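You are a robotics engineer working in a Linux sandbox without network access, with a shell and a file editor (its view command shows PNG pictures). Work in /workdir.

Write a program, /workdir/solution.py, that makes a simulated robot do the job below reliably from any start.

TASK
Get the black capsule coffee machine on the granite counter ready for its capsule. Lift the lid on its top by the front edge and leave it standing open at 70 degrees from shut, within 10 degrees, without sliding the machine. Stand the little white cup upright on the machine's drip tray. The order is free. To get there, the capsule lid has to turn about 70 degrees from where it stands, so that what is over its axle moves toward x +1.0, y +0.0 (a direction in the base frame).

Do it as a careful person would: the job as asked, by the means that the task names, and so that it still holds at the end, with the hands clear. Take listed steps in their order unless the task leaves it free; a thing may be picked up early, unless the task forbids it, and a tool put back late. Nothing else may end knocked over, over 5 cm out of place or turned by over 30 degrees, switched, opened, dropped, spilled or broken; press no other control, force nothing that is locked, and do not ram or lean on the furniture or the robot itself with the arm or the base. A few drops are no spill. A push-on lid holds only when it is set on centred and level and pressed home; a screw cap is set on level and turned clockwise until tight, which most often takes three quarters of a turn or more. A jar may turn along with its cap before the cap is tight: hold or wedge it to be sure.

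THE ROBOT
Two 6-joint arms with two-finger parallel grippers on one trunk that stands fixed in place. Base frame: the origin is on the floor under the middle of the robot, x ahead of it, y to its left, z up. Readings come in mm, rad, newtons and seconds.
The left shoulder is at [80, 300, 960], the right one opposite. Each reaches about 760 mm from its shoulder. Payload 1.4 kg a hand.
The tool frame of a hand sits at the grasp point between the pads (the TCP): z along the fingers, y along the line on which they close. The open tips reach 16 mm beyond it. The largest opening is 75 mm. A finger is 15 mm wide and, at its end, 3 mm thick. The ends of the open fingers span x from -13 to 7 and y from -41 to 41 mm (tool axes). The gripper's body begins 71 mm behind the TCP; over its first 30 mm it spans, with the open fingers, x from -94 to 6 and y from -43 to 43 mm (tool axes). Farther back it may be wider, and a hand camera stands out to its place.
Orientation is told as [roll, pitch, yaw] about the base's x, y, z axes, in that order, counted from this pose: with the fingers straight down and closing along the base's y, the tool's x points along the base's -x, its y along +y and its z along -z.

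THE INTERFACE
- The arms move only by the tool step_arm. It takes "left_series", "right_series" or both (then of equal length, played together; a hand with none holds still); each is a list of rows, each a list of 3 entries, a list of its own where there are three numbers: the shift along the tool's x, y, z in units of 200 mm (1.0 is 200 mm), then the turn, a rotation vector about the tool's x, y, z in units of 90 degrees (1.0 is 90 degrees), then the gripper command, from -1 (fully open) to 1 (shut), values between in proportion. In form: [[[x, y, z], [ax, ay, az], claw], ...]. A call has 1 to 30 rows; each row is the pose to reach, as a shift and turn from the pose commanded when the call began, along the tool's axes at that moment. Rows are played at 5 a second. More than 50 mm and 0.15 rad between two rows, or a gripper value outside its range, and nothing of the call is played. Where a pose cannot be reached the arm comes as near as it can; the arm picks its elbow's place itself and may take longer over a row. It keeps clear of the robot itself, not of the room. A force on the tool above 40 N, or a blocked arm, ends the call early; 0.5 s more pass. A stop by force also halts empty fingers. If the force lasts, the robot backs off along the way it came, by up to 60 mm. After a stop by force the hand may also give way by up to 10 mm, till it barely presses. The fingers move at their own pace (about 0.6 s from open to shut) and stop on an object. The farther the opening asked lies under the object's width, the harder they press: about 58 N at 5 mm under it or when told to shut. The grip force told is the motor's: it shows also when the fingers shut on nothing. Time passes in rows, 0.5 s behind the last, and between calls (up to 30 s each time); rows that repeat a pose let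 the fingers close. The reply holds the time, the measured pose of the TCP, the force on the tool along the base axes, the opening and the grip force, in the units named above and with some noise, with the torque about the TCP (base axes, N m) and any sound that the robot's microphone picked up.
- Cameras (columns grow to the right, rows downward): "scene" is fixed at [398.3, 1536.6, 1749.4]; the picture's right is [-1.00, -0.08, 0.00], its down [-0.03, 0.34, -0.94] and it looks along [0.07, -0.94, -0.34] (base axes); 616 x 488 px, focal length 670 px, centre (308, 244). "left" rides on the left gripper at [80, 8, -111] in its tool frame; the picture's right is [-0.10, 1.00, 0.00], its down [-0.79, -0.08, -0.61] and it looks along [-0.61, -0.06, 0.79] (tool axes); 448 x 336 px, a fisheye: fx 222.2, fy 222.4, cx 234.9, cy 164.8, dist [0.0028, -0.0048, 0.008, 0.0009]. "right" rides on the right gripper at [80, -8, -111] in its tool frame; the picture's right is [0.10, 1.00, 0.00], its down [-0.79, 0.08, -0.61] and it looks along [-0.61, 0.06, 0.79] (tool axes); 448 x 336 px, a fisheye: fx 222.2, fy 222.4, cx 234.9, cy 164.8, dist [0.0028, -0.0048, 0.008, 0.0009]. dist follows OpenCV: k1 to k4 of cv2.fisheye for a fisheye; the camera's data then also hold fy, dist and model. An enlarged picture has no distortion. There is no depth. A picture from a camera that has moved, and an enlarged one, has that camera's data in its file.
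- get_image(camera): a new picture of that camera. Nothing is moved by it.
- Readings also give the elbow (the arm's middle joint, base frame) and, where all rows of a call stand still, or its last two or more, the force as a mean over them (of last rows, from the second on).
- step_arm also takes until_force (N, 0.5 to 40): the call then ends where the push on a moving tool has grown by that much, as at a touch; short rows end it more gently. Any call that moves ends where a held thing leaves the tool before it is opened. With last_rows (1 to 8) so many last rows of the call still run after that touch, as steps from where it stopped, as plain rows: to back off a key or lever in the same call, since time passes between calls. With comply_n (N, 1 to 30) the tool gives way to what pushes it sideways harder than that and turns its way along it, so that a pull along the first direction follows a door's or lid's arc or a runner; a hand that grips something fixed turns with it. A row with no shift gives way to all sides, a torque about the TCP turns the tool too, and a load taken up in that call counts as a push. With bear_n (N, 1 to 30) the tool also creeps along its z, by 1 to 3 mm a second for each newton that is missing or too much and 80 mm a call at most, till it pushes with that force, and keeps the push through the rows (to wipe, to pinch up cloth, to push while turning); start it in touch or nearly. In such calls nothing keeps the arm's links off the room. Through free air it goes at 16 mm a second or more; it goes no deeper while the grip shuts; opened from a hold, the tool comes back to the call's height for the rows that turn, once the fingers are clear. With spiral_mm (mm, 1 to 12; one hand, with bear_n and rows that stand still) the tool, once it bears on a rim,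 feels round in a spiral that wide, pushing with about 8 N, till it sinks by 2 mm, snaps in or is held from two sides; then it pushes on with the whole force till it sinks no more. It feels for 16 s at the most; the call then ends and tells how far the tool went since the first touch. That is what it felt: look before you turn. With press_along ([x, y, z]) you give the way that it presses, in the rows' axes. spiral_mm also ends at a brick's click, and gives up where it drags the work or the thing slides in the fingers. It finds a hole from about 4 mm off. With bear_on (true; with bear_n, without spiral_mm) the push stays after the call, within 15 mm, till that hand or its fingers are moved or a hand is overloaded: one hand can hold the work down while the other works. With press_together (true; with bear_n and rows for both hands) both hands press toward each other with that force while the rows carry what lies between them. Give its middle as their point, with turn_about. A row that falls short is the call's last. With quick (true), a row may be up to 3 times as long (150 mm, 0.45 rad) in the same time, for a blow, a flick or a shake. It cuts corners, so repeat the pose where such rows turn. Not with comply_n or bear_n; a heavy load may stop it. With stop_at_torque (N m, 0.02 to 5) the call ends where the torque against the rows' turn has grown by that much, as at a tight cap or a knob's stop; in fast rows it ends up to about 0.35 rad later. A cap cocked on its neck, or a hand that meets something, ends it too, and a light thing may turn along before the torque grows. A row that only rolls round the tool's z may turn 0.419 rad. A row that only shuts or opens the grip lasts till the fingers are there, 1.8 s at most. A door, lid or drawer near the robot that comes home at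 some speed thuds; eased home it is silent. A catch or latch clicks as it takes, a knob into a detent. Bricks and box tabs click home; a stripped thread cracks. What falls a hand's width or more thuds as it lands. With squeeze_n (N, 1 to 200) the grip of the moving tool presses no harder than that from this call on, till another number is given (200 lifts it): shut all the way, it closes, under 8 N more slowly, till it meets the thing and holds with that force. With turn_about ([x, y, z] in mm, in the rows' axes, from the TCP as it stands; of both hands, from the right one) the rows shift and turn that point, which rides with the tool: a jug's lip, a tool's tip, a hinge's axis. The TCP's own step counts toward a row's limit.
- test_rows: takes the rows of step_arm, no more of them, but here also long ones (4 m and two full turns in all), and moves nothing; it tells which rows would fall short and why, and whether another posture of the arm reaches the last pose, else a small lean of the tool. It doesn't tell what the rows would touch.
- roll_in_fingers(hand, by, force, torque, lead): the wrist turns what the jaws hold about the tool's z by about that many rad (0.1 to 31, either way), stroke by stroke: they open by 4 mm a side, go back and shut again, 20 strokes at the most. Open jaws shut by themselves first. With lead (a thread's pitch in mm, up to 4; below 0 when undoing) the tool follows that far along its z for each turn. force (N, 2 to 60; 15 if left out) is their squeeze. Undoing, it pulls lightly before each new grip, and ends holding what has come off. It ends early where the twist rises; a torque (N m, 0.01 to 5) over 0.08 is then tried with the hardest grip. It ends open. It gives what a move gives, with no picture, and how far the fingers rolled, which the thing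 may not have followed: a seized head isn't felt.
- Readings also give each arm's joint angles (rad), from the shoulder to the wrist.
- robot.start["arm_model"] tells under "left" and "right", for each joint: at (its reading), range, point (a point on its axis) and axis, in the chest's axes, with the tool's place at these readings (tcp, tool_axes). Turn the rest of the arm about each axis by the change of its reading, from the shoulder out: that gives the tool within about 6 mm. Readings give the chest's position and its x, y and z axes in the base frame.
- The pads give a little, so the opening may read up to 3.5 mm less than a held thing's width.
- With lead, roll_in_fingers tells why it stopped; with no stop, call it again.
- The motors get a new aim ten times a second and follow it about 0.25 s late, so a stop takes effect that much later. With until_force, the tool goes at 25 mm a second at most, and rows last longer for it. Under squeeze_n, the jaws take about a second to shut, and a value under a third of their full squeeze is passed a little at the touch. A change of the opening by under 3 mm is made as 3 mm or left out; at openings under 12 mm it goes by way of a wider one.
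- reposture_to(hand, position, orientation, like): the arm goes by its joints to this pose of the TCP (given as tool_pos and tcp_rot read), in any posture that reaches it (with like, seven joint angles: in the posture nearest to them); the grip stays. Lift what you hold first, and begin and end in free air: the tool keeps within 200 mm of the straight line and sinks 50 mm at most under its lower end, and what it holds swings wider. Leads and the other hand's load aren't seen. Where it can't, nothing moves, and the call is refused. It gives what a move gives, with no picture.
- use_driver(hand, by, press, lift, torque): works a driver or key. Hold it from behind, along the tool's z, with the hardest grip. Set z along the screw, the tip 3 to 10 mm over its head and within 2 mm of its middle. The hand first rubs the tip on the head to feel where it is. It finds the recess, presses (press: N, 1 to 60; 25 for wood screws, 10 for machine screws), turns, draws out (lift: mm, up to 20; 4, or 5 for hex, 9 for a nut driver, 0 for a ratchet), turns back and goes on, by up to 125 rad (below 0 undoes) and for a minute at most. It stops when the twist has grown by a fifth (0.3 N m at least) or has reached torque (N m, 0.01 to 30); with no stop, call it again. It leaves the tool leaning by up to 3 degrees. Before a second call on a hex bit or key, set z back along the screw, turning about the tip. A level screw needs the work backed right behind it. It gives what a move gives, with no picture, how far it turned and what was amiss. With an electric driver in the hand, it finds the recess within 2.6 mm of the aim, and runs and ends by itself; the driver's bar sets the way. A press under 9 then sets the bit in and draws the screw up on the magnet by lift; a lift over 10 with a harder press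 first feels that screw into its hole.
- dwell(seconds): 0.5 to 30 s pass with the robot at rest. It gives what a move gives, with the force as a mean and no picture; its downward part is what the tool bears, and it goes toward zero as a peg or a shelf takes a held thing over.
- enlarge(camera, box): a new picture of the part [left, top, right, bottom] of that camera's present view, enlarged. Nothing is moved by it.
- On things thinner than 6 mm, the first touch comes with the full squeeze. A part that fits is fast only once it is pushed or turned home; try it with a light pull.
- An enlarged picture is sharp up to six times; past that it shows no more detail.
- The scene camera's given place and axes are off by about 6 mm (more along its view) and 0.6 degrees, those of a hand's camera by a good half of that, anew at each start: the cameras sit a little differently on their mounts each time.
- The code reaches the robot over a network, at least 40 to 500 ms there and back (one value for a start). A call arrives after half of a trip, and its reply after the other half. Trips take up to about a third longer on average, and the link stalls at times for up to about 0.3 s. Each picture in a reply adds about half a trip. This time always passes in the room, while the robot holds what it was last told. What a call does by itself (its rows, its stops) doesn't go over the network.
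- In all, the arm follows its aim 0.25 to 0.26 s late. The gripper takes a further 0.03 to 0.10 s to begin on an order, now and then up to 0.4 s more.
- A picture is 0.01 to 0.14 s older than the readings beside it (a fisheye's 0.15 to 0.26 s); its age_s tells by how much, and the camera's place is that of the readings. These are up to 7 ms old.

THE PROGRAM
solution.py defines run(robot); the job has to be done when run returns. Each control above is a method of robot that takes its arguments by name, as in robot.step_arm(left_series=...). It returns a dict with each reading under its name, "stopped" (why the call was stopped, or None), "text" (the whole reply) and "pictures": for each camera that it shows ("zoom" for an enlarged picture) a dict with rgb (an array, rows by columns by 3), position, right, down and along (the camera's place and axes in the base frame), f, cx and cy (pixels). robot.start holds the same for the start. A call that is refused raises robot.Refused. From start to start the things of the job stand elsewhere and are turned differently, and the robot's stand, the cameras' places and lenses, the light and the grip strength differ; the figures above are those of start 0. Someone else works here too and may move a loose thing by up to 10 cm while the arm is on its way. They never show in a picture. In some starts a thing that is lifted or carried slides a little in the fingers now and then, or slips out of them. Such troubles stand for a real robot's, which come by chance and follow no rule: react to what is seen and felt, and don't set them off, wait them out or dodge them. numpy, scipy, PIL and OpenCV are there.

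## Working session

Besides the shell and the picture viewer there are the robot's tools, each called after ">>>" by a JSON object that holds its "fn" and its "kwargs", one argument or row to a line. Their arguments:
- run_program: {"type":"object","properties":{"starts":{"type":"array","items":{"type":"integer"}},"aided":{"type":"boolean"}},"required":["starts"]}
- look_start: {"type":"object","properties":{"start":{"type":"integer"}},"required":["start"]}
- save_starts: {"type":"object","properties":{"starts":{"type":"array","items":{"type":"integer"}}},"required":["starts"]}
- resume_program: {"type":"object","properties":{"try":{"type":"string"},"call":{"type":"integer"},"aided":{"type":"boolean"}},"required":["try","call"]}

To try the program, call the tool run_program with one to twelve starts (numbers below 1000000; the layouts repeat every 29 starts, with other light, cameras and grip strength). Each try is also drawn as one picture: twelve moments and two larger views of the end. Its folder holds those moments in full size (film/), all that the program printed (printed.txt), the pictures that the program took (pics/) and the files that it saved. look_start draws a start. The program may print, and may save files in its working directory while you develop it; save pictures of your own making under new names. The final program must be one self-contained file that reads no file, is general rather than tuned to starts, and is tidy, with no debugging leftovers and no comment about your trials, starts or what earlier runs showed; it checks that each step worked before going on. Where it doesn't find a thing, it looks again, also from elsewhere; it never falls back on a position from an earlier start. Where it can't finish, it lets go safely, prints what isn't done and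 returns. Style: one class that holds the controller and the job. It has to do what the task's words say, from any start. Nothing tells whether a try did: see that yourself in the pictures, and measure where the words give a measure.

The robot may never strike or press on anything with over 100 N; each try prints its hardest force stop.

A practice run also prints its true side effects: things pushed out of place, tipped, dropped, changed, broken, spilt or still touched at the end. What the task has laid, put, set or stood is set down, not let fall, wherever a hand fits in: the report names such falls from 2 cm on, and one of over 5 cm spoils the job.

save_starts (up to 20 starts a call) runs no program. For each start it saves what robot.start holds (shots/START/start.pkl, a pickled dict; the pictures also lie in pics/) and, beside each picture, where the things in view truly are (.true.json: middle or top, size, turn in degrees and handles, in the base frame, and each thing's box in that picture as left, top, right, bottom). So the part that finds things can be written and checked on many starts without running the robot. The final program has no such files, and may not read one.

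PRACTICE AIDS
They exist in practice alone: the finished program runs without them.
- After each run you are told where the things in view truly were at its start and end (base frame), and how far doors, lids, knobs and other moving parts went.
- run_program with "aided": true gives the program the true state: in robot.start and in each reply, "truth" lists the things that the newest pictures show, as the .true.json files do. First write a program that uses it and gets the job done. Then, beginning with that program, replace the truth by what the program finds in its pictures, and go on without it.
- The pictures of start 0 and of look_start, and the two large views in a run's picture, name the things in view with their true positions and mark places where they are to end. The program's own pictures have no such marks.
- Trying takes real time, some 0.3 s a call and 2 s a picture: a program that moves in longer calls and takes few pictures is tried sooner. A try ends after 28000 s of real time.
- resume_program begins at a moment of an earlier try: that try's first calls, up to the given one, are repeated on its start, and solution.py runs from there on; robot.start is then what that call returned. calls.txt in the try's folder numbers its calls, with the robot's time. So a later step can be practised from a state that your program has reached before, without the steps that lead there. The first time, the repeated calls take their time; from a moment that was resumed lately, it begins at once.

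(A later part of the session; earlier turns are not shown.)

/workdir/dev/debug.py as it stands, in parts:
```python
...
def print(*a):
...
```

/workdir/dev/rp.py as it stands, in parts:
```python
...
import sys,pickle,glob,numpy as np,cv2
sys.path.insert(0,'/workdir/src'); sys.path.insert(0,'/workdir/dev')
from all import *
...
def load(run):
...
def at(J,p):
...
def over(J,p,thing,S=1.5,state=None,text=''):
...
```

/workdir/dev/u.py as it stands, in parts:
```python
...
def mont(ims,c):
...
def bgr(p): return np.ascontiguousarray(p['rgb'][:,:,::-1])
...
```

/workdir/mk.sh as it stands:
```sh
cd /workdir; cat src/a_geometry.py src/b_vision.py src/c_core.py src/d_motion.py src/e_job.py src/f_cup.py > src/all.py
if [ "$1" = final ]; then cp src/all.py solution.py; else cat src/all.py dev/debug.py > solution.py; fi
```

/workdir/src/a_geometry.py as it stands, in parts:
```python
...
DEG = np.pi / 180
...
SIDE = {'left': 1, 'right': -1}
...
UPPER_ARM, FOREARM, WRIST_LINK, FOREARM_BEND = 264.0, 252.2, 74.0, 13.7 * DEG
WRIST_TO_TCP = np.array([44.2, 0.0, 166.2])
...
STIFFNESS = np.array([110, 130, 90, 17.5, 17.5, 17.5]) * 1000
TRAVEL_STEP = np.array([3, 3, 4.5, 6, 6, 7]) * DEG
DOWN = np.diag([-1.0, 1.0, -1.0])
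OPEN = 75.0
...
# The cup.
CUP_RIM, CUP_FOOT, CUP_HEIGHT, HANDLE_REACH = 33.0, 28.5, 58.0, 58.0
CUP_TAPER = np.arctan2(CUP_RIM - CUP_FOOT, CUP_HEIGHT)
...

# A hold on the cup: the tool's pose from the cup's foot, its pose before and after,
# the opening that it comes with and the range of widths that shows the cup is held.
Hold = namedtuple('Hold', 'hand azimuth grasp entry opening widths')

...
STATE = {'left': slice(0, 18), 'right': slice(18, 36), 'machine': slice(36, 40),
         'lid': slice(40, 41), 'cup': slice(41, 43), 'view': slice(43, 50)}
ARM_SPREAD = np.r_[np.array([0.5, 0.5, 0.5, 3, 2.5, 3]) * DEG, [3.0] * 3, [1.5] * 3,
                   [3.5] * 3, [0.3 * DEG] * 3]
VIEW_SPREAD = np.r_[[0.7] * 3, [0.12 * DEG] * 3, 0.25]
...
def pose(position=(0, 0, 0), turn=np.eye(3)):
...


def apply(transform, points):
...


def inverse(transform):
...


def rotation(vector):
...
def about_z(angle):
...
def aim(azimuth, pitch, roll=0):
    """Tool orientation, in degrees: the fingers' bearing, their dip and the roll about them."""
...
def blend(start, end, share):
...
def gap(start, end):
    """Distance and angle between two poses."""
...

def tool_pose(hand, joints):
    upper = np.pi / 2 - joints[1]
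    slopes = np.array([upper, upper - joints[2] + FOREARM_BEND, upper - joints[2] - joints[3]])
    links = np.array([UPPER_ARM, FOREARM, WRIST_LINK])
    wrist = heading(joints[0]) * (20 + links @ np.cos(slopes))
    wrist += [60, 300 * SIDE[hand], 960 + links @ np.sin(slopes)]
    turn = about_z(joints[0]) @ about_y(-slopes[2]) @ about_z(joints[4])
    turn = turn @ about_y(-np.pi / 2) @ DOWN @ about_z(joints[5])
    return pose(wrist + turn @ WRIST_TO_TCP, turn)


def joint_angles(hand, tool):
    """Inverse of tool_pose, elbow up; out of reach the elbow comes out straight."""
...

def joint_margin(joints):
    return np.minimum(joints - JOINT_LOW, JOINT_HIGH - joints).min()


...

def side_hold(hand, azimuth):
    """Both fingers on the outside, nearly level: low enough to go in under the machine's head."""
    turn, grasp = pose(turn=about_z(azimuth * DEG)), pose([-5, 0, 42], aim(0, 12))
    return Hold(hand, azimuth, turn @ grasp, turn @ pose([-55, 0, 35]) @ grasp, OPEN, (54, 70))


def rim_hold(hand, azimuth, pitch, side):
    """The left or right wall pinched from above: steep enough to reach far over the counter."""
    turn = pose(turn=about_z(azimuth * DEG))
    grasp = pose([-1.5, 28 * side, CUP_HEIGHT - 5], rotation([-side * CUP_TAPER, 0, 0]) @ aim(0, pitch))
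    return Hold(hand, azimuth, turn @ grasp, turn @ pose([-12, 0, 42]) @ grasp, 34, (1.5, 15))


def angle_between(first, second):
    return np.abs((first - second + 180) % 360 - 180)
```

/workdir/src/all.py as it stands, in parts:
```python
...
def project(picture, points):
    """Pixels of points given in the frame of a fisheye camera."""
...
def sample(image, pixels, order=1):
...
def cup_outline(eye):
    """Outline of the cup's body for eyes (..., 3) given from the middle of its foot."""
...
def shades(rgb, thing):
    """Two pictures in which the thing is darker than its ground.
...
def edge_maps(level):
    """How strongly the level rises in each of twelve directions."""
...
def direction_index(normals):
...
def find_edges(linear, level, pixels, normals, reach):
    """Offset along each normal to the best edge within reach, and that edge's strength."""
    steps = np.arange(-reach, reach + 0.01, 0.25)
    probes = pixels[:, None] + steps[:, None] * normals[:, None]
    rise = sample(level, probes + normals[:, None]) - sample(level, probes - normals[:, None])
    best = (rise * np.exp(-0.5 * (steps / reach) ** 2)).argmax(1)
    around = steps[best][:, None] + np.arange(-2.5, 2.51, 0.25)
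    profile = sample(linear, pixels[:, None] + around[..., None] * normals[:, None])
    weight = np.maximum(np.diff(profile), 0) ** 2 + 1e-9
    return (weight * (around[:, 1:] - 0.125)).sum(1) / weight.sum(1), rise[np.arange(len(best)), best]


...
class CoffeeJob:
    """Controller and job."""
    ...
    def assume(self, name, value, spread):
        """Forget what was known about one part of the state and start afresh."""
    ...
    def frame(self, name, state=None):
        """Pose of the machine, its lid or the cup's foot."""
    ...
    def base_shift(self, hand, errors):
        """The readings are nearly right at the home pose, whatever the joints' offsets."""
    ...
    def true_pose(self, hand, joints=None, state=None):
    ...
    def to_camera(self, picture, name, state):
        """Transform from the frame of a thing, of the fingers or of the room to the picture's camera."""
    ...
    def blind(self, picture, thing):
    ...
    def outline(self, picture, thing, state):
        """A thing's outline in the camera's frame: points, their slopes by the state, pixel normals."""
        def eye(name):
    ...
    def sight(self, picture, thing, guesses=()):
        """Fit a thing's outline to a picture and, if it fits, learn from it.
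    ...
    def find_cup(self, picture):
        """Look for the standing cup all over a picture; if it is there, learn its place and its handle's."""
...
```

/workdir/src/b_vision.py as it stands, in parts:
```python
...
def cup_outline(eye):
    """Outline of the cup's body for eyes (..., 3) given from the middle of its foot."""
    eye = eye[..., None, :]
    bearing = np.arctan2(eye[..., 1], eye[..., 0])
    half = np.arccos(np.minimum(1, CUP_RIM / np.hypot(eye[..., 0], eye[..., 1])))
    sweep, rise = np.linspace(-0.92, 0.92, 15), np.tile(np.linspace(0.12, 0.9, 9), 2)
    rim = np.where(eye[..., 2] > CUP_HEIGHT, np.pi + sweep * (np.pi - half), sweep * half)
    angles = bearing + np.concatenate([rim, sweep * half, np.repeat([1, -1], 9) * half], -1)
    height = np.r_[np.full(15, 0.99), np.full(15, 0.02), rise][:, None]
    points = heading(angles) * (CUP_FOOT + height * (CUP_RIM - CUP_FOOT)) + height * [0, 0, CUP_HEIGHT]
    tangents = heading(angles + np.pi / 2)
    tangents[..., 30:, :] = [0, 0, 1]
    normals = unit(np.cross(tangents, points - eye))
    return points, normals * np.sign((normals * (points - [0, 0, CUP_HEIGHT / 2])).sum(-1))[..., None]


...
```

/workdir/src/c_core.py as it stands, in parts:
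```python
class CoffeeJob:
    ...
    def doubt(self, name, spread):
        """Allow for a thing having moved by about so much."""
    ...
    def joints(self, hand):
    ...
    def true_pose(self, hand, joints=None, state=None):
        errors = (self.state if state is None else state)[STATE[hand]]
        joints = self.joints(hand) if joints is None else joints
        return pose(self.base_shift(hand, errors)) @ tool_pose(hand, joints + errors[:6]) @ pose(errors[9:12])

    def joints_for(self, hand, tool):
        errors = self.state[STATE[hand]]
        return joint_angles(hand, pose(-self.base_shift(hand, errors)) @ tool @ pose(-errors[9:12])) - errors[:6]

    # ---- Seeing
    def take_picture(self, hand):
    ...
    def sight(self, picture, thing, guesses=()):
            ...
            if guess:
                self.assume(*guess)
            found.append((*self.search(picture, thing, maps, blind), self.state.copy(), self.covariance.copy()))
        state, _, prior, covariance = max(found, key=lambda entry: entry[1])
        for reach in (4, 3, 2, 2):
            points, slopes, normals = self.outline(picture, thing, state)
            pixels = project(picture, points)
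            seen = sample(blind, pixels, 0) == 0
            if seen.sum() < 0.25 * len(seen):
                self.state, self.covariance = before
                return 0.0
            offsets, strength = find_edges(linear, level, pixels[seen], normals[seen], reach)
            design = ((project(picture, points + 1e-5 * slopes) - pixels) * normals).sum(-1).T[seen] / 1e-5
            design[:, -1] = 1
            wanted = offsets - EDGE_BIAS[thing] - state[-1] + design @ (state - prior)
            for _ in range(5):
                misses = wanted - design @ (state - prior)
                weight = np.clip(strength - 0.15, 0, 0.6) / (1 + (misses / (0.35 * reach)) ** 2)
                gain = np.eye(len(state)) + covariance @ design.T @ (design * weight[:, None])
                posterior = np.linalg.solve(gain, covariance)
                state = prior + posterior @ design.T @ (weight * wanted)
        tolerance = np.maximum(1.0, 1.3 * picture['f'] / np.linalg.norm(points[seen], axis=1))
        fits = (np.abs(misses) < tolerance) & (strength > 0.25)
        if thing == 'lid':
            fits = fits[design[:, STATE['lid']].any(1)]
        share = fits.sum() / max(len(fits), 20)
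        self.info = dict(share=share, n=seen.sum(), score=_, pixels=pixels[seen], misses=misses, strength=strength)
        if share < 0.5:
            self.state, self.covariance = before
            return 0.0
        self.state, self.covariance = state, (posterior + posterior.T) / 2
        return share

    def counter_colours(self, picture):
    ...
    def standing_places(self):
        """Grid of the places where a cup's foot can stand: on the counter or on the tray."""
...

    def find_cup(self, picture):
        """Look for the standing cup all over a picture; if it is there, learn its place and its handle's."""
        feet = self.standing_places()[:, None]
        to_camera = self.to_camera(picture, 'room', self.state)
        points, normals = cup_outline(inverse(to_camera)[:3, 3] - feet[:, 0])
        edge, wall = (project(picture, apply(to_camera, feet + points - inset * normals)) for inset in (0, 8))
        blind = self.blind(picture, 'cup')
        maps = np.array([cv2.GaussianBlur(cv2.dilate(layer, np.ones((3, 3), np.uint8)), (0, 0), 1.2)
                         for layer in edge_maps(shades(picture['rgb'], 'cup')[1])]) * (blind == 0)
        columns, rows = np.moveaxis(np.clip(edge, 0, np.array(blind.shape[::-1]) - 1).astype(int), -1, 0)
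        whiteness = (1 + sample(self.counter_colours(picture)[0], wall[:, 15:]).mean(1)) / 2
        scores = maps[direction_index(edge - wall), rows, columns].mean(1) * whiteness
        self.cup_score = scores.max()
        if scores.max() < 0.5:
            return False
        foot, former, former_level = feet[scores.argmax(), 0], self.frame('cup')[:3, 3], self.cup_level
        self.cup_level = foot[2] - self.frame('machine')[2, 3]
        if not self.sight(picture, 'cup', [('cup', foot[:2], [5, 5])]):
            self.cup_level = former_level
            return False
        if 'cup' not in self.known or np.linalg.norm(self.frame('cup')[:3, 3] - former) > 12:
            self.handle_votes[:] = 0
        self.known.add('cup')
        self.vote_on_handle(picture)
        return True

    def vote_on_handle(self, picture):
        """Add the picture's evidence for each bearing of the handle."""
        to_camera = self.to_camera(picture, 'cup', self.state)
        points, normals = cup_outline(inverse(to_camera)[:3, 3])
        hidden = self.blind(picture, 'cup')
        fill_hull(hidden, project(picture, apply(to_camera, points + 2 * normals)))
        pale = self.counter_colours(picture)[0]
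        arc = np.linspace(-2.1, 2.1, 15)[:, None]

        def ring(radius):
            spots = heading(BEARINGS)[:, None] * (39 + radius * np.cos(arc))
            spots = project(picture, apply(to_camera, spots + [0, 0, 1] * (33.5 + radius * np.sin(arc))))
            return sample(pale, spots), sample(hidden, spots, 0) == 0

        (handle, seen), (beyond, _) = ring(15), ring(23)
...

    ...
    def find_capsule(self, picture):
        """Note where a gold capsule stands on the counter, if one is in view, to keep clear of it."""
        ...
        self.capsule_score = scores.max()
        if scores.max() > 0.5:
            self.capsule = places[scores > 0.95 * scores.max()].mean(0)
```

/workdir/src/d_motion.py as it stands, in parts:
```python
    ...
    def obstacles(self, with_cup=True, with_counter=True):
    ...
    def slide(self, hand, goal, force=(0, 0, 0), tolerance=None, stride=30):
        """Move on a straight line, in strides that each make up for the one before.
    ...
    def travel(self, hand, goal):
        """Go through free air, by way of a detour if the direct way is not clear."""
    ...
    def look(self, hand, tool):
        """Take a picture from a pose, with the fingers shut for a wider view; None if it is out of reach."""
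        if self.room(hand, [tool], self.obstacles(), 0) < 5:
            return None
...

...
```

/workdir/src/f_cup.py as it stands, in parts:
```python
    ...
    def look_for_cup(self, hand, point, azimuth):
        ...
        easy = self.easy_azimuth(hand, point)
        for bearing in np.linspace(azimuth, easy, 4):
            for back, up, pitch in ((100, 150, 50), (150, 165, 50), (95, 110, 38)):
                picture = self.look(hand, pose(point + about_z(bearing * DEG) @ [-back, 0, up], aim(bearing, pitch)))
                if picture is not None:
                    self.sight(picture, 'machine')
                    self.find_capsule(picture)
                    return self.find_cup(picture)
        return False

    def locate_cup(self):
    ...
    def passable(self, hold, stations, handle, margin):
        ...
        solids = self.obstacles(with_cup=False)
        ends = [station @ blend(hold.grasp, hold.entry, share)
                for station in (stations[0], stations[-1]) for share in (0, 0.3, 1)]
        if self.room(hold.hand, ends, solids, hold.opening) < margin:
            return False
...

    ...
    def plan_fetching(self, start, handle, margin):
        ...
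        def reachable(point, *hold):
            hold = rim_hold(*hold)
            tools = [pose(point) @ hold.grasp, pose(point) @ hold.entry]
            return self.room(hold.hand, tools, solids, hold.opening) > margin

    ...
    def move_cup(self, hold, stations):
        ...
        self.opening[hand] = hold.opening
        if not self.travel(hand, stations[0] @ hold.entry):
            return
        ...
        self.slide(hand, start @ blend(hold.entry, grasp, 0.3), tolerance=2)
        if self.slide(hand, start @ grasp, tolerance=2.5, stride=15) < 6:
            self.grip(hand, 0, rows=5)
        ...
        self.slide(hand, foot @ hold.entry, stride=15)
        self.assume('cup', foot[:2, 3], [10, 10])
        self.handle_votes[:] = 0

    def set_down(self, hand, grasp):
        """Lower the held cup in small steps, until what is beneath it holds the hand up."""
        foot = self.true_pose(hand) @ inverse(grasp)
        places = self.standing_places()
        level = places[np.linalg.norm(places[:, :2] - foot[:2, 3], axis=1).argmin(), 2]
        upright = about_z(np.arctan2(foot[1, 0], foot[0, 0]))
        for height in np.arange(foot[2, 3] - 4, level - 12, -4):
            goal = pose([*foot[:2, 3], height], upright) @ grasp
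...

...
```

View /workdir/v/entry.png

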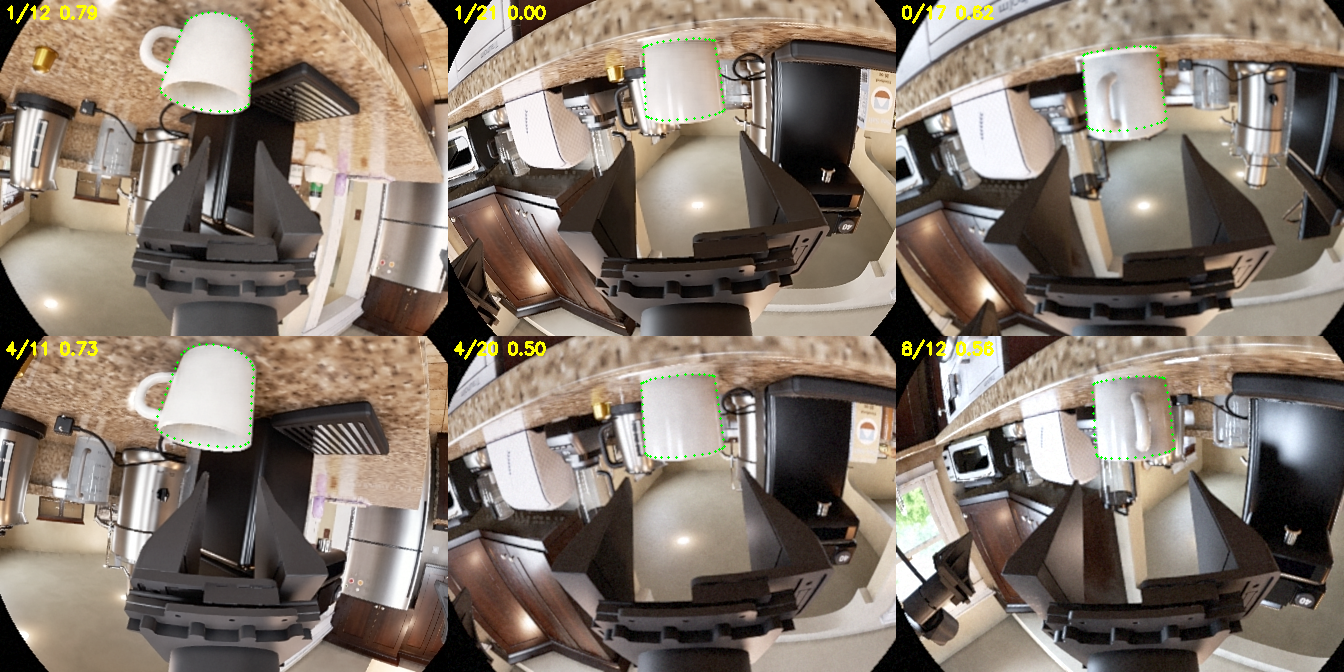

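```bash
cd /workdir; cat > dev/t4.py <<'E'
import sys; sys.path.insert(0,'/workdir/dev')
from rp import *
ims=[]
for s,i in ((1,21),(4,20),(8,12),(0,17),(0,13),(4,11)):
    J,L=load(f'028_start{s}'); p=L[i]; at(J,p)
    J.sight(p,'cup'); I=J.info; c=I['pixels'].mean(0).astype(int); S=3.5
    x0,y0=max(0,c[0]-62),max(0,c[1]-62)
    im=cv2.resize(bgr(p)[y0:y0+124,x0:x0+124],None,fx=S,fy=S,interpolation=cv2.INTER_CUBIC)
    for (u,v),m,st in zip(I['pixels'],I['misses'],I['strength']):
        cv2.circle(im,(int((u-x0)*S),int((v-y0)*S)),2,(0,0,255) if st<0.25 else (255,0,0) if abs(m)>1.6 else (0,255,0),-1)
    cv2.putText(im,f"{s}/{i} {I['share']:.2f}",(5,18),0,0.55,(0,255,255),2); ims.append(im)
cv2.imwrite('/workdir/v/entry.png',mont(ims,3))
E
python dev/t4.py; sed -n 52,60p runs/028_start0/dbg.txt
```

```text
   PLAN left az -5 open 75.0 grasp [-5.   0.4 42. ] pitch 12 from [ 522.9 -212.2  915.8] to [553.2 100.7 932.8] turn 5 handle [185.   12.6]
   sight 12 l machine 0.81 OK [506.5 100.3 915.9  -0.1  68.7]
   sight 13 l machine 0.81 REJ [506.5 100.3 915.9  -0.1  68.7]
   capsule [ 678. -200.] 0.52
   sight 13 l cup 0.19 REJ [ 523.  -212.6]
   find_cup False 0.61 handle [185.   12.6]
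   sight 14 r machine 0.89 OK [506.6 100.2 915.9  -0.1  68.6]
   capsule [ 684. -198.] 0.55
   sight 14 r cup 0.9 OK [ 523.5 -213.2]
```

View /workdir/v/entry.png

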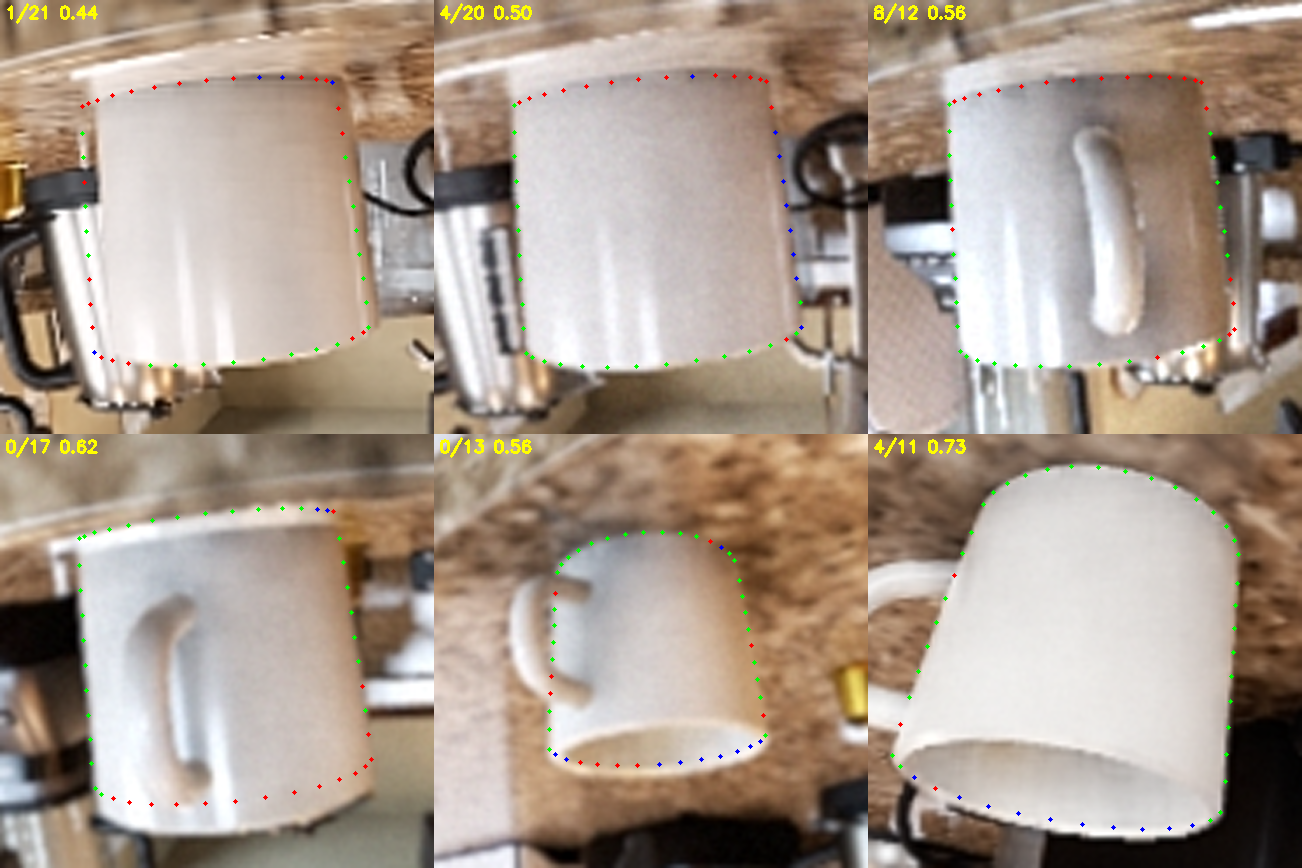

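```bash
cd /workdir; cat > dev/t5.py <<'E'
import sys; sys.path.insert(0,'/workdir/dev')
from rp import *
np.set_printoptions(precision=1,suppress=True,linewidth=200)
rows=[]
for run in sorted(glob.glob('/workdir/runs/02[78]_start*/log.pkl')):
    J,L=load(run); n=0
    for i,p in enumerate(L):
        f=[f for f in p['fits'] if f[0]=='cup' and f[1]]
        if not f or n>7: continue
        n+=1
        at(J,p); J.state=f[0][2].copy(); J.cup_level=f[0][3]
        pts,_,nor=J.outline(p,'cup',J.state); px=project(p,pts); lin,lev=shades(p['rgb'],'cup')
        off,st=find_edges(lin,lev,px,nor,4); ok=(st>0.4)&(sample(J.blind(p,'cup'),px,0)==0)
        mm=off*np.linalg.norm(pts,axis=1)/p['f']; eye=inverse(J.to_camera(p,'cup',J.state))[:3,3]
        g=[np.median(mm[a:b][ok[a:b]]) if ok[a:b].sum()>2 else np.nan for a,b in ((4,11),(19,26),(30,34),(35,39),(39,43),(44,48))]
        rows.append([np.degrees(np.arctan2(eye[2]-29,np.hypot(*eye[:2]))),np.linalg.norm(eye),g[0],g[1],g[0]+g[1],(g[2]+g[4])/2,(g[3]+g[5])/2,f[0][1]*100])
r=np.array(rows); r=r[np.argsort(r[:,0])]
print('elev dist rim foot sum lowside highside share')
for c in np.array_split(r,7): print(np.nanmedian(c,0),len(c))
J,L=load('028_start0'); p=L[13]; at(J,p); print(J.find_cup(p),J.cup_score,J.state[41:43])
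ims=[over(J,p,'cup',1.3)]; p=L[16]; at(J,p); ims.append(over(J,p,'cup',1.3)); print([f[:2] for f in p['fits']], np.degrees(p['joints']), np.degrees(L[17]['joints']))
cv2.imwrite('/workdir/v/entry.png',mont(ims,2))
E
python dev/t5.py 2>&1 | grep -v Warn
```

```text
elev dist rim foot sum lowside highside share
[ 20.3 218.7   2.    0.7   3.3   0.3   0.3  67.7] 8
[ 29.8 287.    1.5   0.9   2.3   0.3   0.1  83.3] 8
[ 32.5 296.8   1.5   0.9   2.4  -0.1   0.1  88.5] 8
[ 32.8 296.5   1.4   0.9   2.4  -0.   -0.3  91.7] 7
[ 33.1 297.7   1.1   0.8   2.    0.   -0.   89.6] 7
[ 33.6 297.    1.2   0.9   2.1   0.3  -0.3  83.3] 7
[ 34.3 290.4   1.4   0.9   2.2   0.   -0.3  93.8] 7
False 0.6080723 [ 523.  -212.6]
[('machine', np.float64(0.6272189349112426)), ('cup', np.float64(0.5208333333333334))] [-57.7  55.5  24.6  55.   26.8 -21.6] [-62.1  50.9  61.2  -0.9  50.4 -14.1]
```

View /workdir/v/entry.png

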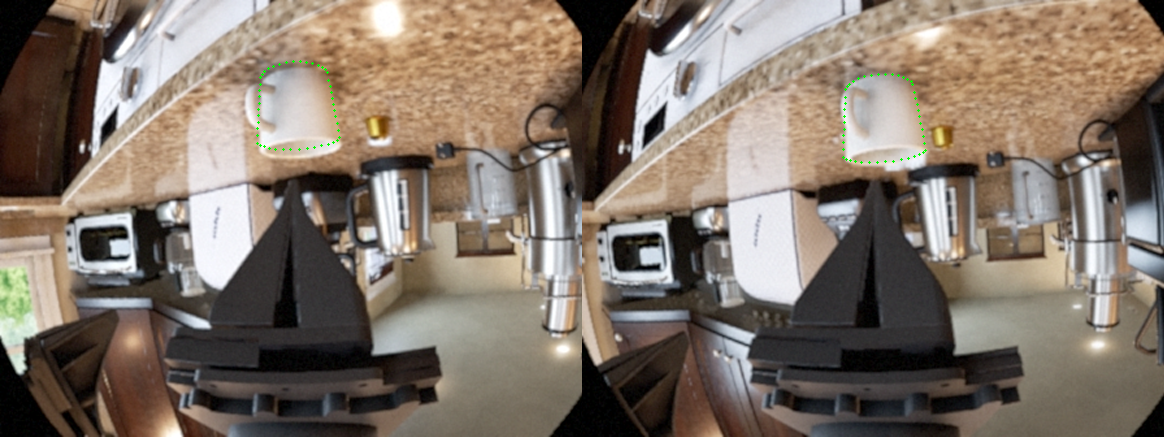

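```bash
cd /workdir; python - <<'E'
p='src/a_geometry.py'; s=open(p).read()
s=s.replace("33.0, 28.5, 58.0, 58.0","33.0, 28.5, 59.0, 58.0").replace("CUP_HEIGHT - 5]","CUP_HEIGHT - 6]"); open(p,'w').write(s)
p='src/b_vision.py'; s=open(p).read()
s=s.replace("np.r_[np.full(15, 0.99), np.full(15, 0.02), rise]","np.r_[np.ones(15), np.zeros(15), rise]"); open(p,'w').write(s)
E
sh mk.sh; cat > dev/t6.py <<'E'
import sys; sys.path.insert(0,'/workdir/dev')
from rp import *
np.set_printoptions(precision=1,suppress=True,linewidth=200)
for run in sorted(glob.glob('/workdir/runs/028_start*/log.pkl')):
    J,L=load(run); print(run[14:27]); out=[]
    for i,p in enumerate(L[:23]):
        fs=[f for f in p['fits'] if f[0]!='fingers' and f[1]]
        if not fs or i<5: continue
        h=p['hand']; a=J.true_pose(h,p['joints'],p['state']); b=J.true_pose(h,p['joints'],fs[-1][2]); j=fs[-1][2][43:49]
        m0=J.frame('machine',p['state']); m1=J.frame('machine',fs[-1][2])
        d=(inverse(m1)@b@pose(j[:3],rotation(j[3:])))[:3,3]-(inverse(m0)@a)[:3,3]
        w=apply(a,-WRIST_TO_TCP)-[60,300*SIDE[h],960]
        out.append(f"{i}{h[0]} r{np.hypot(*w[:2]):.0f} e{np.degrees(p['joints'][2]):.0f} {d}")
    print(' | '.join(out))
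E
python dev/t6.py
```

```text
028_start0/lo
5l r284 e73 [-1.3 -0.1 -1. ] | 6l r354 e66 [ 0.6 -0.7 -0.8] | 7l r327 e107 [-0.3 -0.5  0.7] | 8l r326 e107 [-0.5  0.9 -0.2] | 9r r316 e90 [-0.4  0.4 -0.5] | 10r r357 e72 [ 0.4 -0.1 -0.9] | 11r r356 e70 [0.7 1.  0.4] | 12l r312 e108 [-1.8  0.1 -1.5] | 14r r297 e94 [-0.2  0.3 -0.2] | 15l r314 e107 [-0.5 -0.4 -0.3] | 16l r521 e25 [-1.2 -0.5  0.2] | 17l r543 e61 [-0.  -0.1 -0.6]
028_start1/lo
5l r290 e72 [-0.6  0.4  0.1] | 6l r360 e66 [ 0.8 -1.6  0.3] | 7l r328 e107 [-0.8 -0.9  0.1] | 8l r329 e107 [ 0.  -0.2 -0.8] | 9r r318 e88 [0.3 0.8 0.2] | 10r r434 e33 [ 0.   2.7 -2.7] | 11r r380 e72 [ 0.8 -1.4 -0.1] | 12r r445 e72 [ 0.1 -0.2 -0.6] | 16r r362 e77 [-0.3 -0.3 -0.4] | 17r r415 e46 [ 0.1  0.6 -0.3] | 18r r417 e45 [ 2.  -1.8 -1.2] | 19l r315 e107 [-1.2 -0.2 -0.6] | 20l r420 e55 [-0.9  1.4 -0.5] | 22r r360 e77 [-0.7  0.1 -0.4]
028_start4/lo
5l r287 e71 [0.3 0.7 0.6] | 6l r359 e63 [ 1.9 -1.9  1. ] | 7l r330 e105 [-1.1 -0.5 -0. ] | 8l r328 e105 [ 0.2 -1.  -0.1] | 9r r316 e92 [-0.8  0.8 -0.3] | 10r r429 e57 [ 0.4 -1.  -0.6] | 11r r471 e72 [ 0.6 -0.8 -1.2] | 15r r359 e81 [-0.4  0.2 -0.1] | 16r r416 e50 [ 0.9  0.2 -0.9] | 17r r418 e54 [ 1.3 -0.2  0.1] | 18l r313 e105 [-1.6 -0.5 -1. ] | 19l r431 e42 [-0.9  1.4 -1.2] | 20l r401 e110 [ 0.3 -0.1 -1.7]
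028_start8/lo
5l r287 e70 [-1.  -0.3 -0.6] | 6l r357 e64 [ 0.4 -1.2 -0.2] | 7l r326 e105 [-0.5 -0.   0. ] | 8l r329 e105 [-0.3  0.1 -0.8] | 9r r316 e91 [-0.1  0.7  0. ] | 10l r315 e105 [-1.2 -0.2 -0.8] | 11l r397 e65 [-0.4 -0.3 -0.3] | 12l r359 e122 [ 0.2 -0.7 -1.5] | 18l r365 e76 [-0.1 -0.  -0.1]
```

```bash
cd /workdir; cat > dev/t7.py <<'E'
# does a gravity flex term help?  replay with an extended state
import sys; sys.path.insert(0,'/workdir/dev')
import rp, all as A
from rp import *
np.set_printoptions(precision=2,suppress=True,linewidth=200)
A.STATE['flex']=slice(43,47); A.STATE['view']=slice(47,54)
def levers(q):
    up=np.pi/2-q[1]; s=np.array([up,up-q[2]+FOREARM_BEND,up-q[2]-q[3]])
    r=np.array([UPPER_ARM,FOREARM,WRIST_LINK+80*np.cos(q[4])])*np.cos(s)
    return np.array([r.sum()/300,r[1:].sum()/300,r[2]/150,np.sin(q[4])*np.sin(s[2])*80/150])
def true_pose(self,hand,joints=None,state=None):
    state=self.state if state is None else state; e=state[STATE[hand]]
    f=np.r_[0,state[43:47]*(levers(joints)-levers(self.home[hand])),0]
    return pose(self.base_shift(hand,e))@tool_pose(hand,joints+e[:6]+f)@pose(e[9:12])
def replay(run,sd):
    J,L=load(run); A.CoffeeJob.true_pose=true_pose
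    J.state=np.zeros(54); J.covariance=np.zeros((54,54))
    for h in SIDE: J.assume(h,np.zeros(18),ARM_SPREAD)
    J.assume('flex',np.zeros(4),np.array(sd)*DEG); J.assume('lid',0,[.5*DEG]); first=True; cup=None; sh=[]; jit=[]
    for i,p in enumerate(L[:24]):
        J.assume('view',np.zeros(7),VIEW_SPREAD)
        for thing,r,x,lev in p['fits']:
            if thing=='machine' and first: J.assume('machine',x[36:40],[8,8,2,2*DEG]); first=False
            if thing=='lid': J.assume('lid',x[40],[3*DEG])
            if thing=='cup':
                if inverse(J.to_camera(p,'cup',J.state))[2,3]<45 and cup is not None: continue
                J.cup_level=lev
                if cup is None or np.linalg.norm(x[41:43]-cup)>8: J.assume('cup',x[41:43],[4,4])
                cup=x[41:43]
            s=J.sight(p,thing)
            if thing=='cup': sh.append(J.info['share'])
        if p['fits']: jit.append(J.state[47:53]/VIEW_SPREAD[:6])
    return J,np.array(sh),np.array(jit)
del A.CoffeeJob.true_pose; A.CoffeeJob.true_pose=true_pose
for run in sorted(glob.glob('/workdir/runs/02[78]_start*/log.pkl'))[int(sys.argv[1])::2]:
    for sd in ([1e-4]*4,[1,1,1,1]):
        J,sh,jit=replay(run,sd)
        print(run[14:26],'flex',J.state[43:47]/DEG,'+-',np.sqrt(np.diag(J.covariance)[43:47])/DEG,'jit2',(jit**2).sum().round(1),'share',sh.mean().round(3),sh.min().round(2),flush=True)
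E
export OMP_NUM_THREADS=1; (python dev/t7.py 0 > /tmp/a.txt 2>&1 &  python dev/t7.py 1 > /tmp/b.txt 2>&1; wait); cat /tmp/a.txt /tmp/b.txt
```

```text
027_start0/l flex [ 0.  0.  0. -0.] +- [0. 0. 0. 0.] jit2 17.5 share 0.927 0.81
027_start0/l flex [ 0.25 -0.28  0.45 -0.49] +- [0.32 0.44 0.45 0.5 ] jit2 15.8 share 0.925 0.81
027_start2/l flex [ 0. -0. -0. -0.] +- [0. 0. 0. 0.] jit2 5.9 share 0.901 0.81
027_start2/l flex [ 0.55 -0.54  0.14 -0.03] +- [0.21 0.5  0.57 0.61] jit2 3.9 share 0.896 0.79
028_start0/l flex [ 0.  0.  0. -0.] +- [0. 0. 0. 0.] jit2 18.4 share 0.83 0.65
028_start0/l flex [ 0.43  0.2   0.44 -0.57] +- [0.15 0.44 0.46 0.51] jit2 14.1 share 0.842 0.58
028_start4/l flex [ 0.  0. -0. -0.] +- [0. 0. 0. 0.] jit2 14.3 share 0.923 0.79
028_start4/l flex [ 0.34  0.24 -0.29 -0.06] +- [0.18 0.42 0.47 0.53] jit2 11.9 share 0.923 0.79
027_start1/l flex [ 0. -0. -0.  0.] +- [0. 0. 0. 0.] jit2 16.9 share 0.943 0.88
027_start1/l flex [ 0.25 -0.07 -0.1   0.57] +- [0.23 0.44 0.5  0.53] jit2 15.1 share 0.941 0.88
027_start27/ flex [ 0. -0. -0.  0.] +- [0. 0. 0. 0.] jit2 10.6 share 0.882 0.77
027_start27/ flex [ 0.35 -0.05 -0.57  0.15] +- [0.23 0.46 0.61 0.71] jit2 8.4 share 0.895 0.83
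028_start1/l flex [ 0. -0. -0.  0.] +- [0. 0. 0. 0.] jit2 16.4 share 0.931 0.85
028_start1/l flex [ 0.37 -0.29  0.16  1.13] +- [0.2  0.4  0.49 0.53] jit2 13.3 share 0.935 0.85
028_start8/l flex [ 0. -0. -0.  0.] +- [0. 0. 0. 0.] jit2 6.9 share 0.861 0.79
028_start8/l flex [ 0.3  -0.12 -1.01  0.06] +- [0.31 0.48 0.65 0.71] jit2 5.4 share 0.868 0.79
```

```bash
cd /workdir; python - <<'E'
p='src/a_geometry.py'; s=open(p).read()
s=s.replace("TRAVEL_STEP =","SAG_PER_MM = 0.37 * DEG / 300\nTRAVEL_STEP =")
s=s.replace('''def joint_margin(joints):''','''def sag(joints):
    """How the shoulder gives under the arm's weight, beyond its motor, as the hand reaches out."""
    reach = np.array([UPPER_ARM, FOREARM, WRIST_LINK + 80 * np.cos(joints[4])]) @ np.cos(link_slopes(joints))
    return np.array([0, SAG_PER_MM * (reach - 360), 0, 0, 0, 0])


def joint_margin(joints):''')
s=s.replace('''def tool_pose(hand, joints):
    upper = np.pi / 2 - joints[1]
    slopes = np.array([upper, upper - joints[2] + FOREARM_BEND, upper - joints[2] - joints[3]])
    links = np.array([UPPER_ARM, FOREARM, WRIST_LINK])
''','''def link_slopes(joints):
    upper = np.pi / 2 - joints[1]
    return np.array([upper, upper - joints[2] + FOREARM_BEND, upper - joints[2] - joints[3]])


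def tool_pose(hand, joints):
    slopes, links = link_slopes(joints), np.array([UPPER_ARM, FOREARM, WRIST_LINK])
''')
s=s.replace('''# A hold on the cup: the tool's pose from the cup's foot, its pose before and after,
# the opening that it comes with and the range of widths that shows the cup is held.
Hold = namedtuple('Hold', 'hand azimuth grasp entry opening widths')''','''# A hold on the cup. The tool's poses are from the cup's foot: for a last look, lined up, and
# grasping. The fingers come with the opening; a width in the range shows that the cup is held.
Hold = namedtuple('Hold', 'hand azimuth view entry grasp opening widths')''')
a=s.index("def side_hold"); b=s.index("def angle_between")
s=s[:a]+'''def side_hold(hand, azimuth):
    """Both fingers on the outside, nearly level: low enough to go in under the machine's head."""
    tools = [pose([-62, 0, 92], aim(0, 36)), pose([-58, 0, 54], aim(0, 12)), pose([-5, 0, 42], aim(0, 12))]
    return Hold(hand, azimuth, *(pose(turn=about_z(azimuth * DEG)) @ tool for tool in tools), OPEN, (54, 70))


def rim_hold(hand, azimuth, pitch, side):
    """The left or right wall pinched from above: steep enough to reach far over the counter."""
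    turn = rotation([-side * CUP_TAPER, 0, 0]) @ aim(0, pitch)
    tools = [pose([x, 28 * side, CUP_HEIGHT + z], turn) for x, z in ((-22, 42), (-10, 26), (-1.5, -6))]
    return Hold(hand, azimuth, *(pose(turn=about_z(azimuth * DEG)) @ tool for tool in tools), 34, (1.5, 15))


'''+s[b:]
open(p,'w').write(s)

p='src/c_core.py'; s=open(p).read()
s=s.replace("""        return pose(self.base_shift(hand, errors)) @ tool_pose(hand, joints + errors[:6]) @ pose(errors[9:12])
""","""        tool = tool_pose(hand, joints + errors[:6] + sag(joints))
        return pose(self.base_shift(hand, errors)) @ tool @ pose(errors[9:12])
""")
s=s.replace("""        return joint_angles(hand, pose(-self.base_shift(hand, errors)) @ tool @ pose(-errors[9:12])) - errors[:6]
""","""        joints = joint_angles(hand, pose(-self.base_shift(hand, errors)) @ tool @ pose(-errors[9:12])) - errors[:6]
        return joints - sag(joints)
""")
a=s.index("    def find_cup(self"); b=s.index("    def vote_on_handle")
s=s[:a]+'''    def cup_scores(self, picture, feet):
        """How much the picture looks like a white cup standing at each of the places."""
        to_camera = self.to_camera(picture, 'room', self.state)
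        points, normals = cup_outline(inverse(to_camera)[:3, 3] - feet)
        edge, wall = (project(picture, apply(to_camera, feet[:, None] + points - inset * normals)) for inset in (0, 8))
        blind = self.blind(picture, 'cup')
        maps = np.array([cv2.GaussianBlur(cv2.dilate(layer, np.ones((3, 3), np.uint8)), (0, 0), 1.2)
                         for layer in edge_maps(shades(picture['rgb'], 'cup')[1])]) * (blind == 0)
        columns, rows = np.moveaxis(np.clip(edge, 0, np.array(blind.shape[::-1]) - 1).astype(int), -1, 0)
        whiteness = (1 + sample(self.counter_colours(picture)[0], wall[:, 15:]).mean(1)) / 2
        return maps[direction_index(edge - wall), rows, columns].mean(1) * whiteness

    def find_cup(self, picture):
        """Look for the standing cup all over a picture; if it is there, learn its place and its handle's."""
        feet, former, former_level = self.standing_places(), self.frame('cup')[:3, 3], self.cup_level
        unmoved = (np.linalg.norm(feet - former, axis=1) < 10) & ('cup' in self.known)
        scores = self.cup_scores(picture, feet) + 0.15 * unmoved
        self.cup_score = scores.max()
        for best in itertools.islice(iter(scores.argmax, None), 3):
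            if scores[best] < 0.55:
                break
            self.cup_level = feet[best, 2] - self.frame('machine')[2, 3]
            self.doubt('cup', [1.5, 1.5])
            if unmoved[best] and self.sight(picture, 'cup') or self.sight(picture, 'cup', [('cup', feet[best, :2], [5, 5])]):
                if not unmoved[best]:
                    self.handle_votes[:] = 0
                self.known.add('cup')
                self.vote_on_handle(picture)
                return True
            scores[np.linalg.norm(feet - feet[best], axis=1) < 30] = 0
        self.cup_level = former_level
        return False

'''+s[b:]
s=s.replace("        if scores.max() > 0.5:\n            self.capsule","        if scores.max() > (0.45 if self.capsule is None else 0.65):\n            self.capsule")
open(p,'w').write(s)

p='src/f_cup.py'; s=open(p).read()
s=s.replace("""        ends = [station @ blend(hold.grasp, hold.entry, share)
                for station in (stations[0], stations[-1]) for share in (0, 0.3, 1)]
""","""        ends = [stations[0] @ hold.view] + [station @ tool for station in (stations[0], stations[-1])
                                            for tool in (hold.entry, hold.grasp)]
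""")
s=s.replace("tools = [pose(point) @ hold.grasp, pose(point) @ hold.entry]","tools = [pose(point) @ hold.grasp, pose(point) @ hold.view]")
a=s.index("        if not self.travel(hand, stations[0] @ hold.entry):"); b=s.index("        if self.slide(hand, start @ grasp, tolerance=2.5")
s=s[:a]+'''        if not self.travel(hand, stations[0] @ hold.view):
            return
        if not self.find_cup(self.take_picture(hand)) or gap(self.frame('cup'), stations[0])[0] > 10:
            print('The cup is not seen where it stood.')
            return
        start, grasp = self.frame('cup'), hold.grasp
        self.slide(hand, start @ hold.entry, tolerance=2, stride=100)
'''+s[b:]
s=s.replace('''        for bearing in np.linspace(azimuth, easy, 4):
            for back, up, pitch in ((100, 150, 50), (150, 165, 50), (95, 110, 38)):
                picture = self.look(hand, pose(point + about_z(bearing * DEG) @ [-back, 0, up], aim(bearing, pitch)))
                if picture is not None:
                    self.sight(picture, 'machine')
                    self.find_capsule(picture)
                    return self.find_cup(picture)
        return False
''','''        for bearing in np.linspace(azimuth, easy, 4):
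            for back, up, pitch in ((100, 150, 50), (150, 165, 50), (85, 115, 42)):
                picture = self.look(hand, pose(point + about_z(bearing * DEG) @ [-back, 0, up], aim(bearing, pitch)))
                if picture is not None:
                    self.sight(picture, 'machine')
                    self.find_capsule(picture)
                    return self.find_cup(picture)
        return False
''')
open(p,'w').write(s)
p='src/d_motion.py'; s=open(p).read()
s=s.replace("self.obstacles(), 0) < 5:","self.obstacles(), 0) < 10:")
open(p,'w').write(s)
E
sh mk.sh; python dev/p1.py | grep -v "B m12 . az.*s$" ; python dev/p1.py | grep -E "m7|m3|NONE"
cat > dev/t8.py <<'E'
# chance level of the cup fit at wrong places
import sys; sys.path.insert(0,'/workdir/dev')
from rp import *
np.set_printoptions(precision=2,suppress=True,linewidth=200)
rng=np.random.default_rng(0); sh=[]; second=[]
for run in sorted(glob.glob('/workdir/runs/028_start*/log.pkl')):
    J,L=load(run); n=0
    for i,p in enumerate(L):
        f=[f for f in p['fits'] if f[0]=='cup' and f[1]]
        if not f or n>6 or len(p['fits'])<2: continue
        n+=1; at(J,p); J.state=f[0][2].copy(); J.cup_level=f[0][3]; true=J.frame('cup')[:3,3]
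        feet=J.standing_places(); sc=J.cup_scores(p,feet); far=np.linalg.norm(feet-true,axis=1)>45
        k=np.argmax(sc*far); J.cup_level=feet[k,2]-J.state[38]; J.sight(p,'cup',[('cup',feet[k,:2],[5,5])])
        second.append((sc[~far].max(),sc[k],J.info['share']))
print(np.array(second).T)
E
python dev/t8.py
```

```text
[[0.98 0.84 0.96 0.95 0.75 0.85 0.95 0.88 0.95 0.97 0.89 0.96 0.87 0.96 0.96 0.95 0.88 0.97 0.93 0.95 0.97 0.56 0.95]
 [0.44 0.33 0.4  0.5  0.47 0.51 0.37 0.4  0.29 0.33 0.35 0.39 0.41 0.43 0.63 0.35 0.39 0.42 0.35 0.48 0.42 0.45 0.52]
 [0.44 0.33 0.5  0.52 0.4  0.48 0.42 0.25 0.19 0.96 0.27 0.96 0.27 0.75 0.29 0.23 0.23 0.94 0.23 0.48 0.23 0.25 0.48]]
```

```bash
cd /workdir; python - <<'E'
p='src/c_core.py'; s=open(p).read()
s=s.replace("        if share < 0.5:\n","        if share < (0.6 if thing == 'cup' else 0.5):\n")
s=s.replace("""            if seen.sum() < 0.25 * len(seen):
""","""            if seen.sum() < 0.25 * len(seen):
                self.info = dict(share=0)
""")
open(p,'w').write(s)
p='src/f_cup.py'; s=open(p).read()
s=s.replace("""        self.assume('cup', foot[:2, 3], [10, 10])
""","""        self.assume('cup', foot[:2, 3], [6, 6])
        self.cup_level = self.level_under(foot) - self.frame('machine')[2, 3]
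""")
s=s.replace("""        places = self.standing_places()
        level = places[np.linalg.norm(places[:, :2] - foot[:2, 3], axis=1).argmin(), 2]
""","")
s=s.replace("foot[2, 3] - 4, level - 12, -4)","foot[2, 3] - 4, self.level_under(foot) - 12, -4)")
s=s.replace("    def set_down(self","""    def level_under(self, foot):
        places = self.standing_places()
        return places[np.linalg.norm(places[:, :2] - foot[:2, 3], axis=1).argmin(), 2]

    def set_down(self""")
open(p,'w').write(s)
E
sh mk.sh; python -c "import solution"
```

```text
(no output)
```

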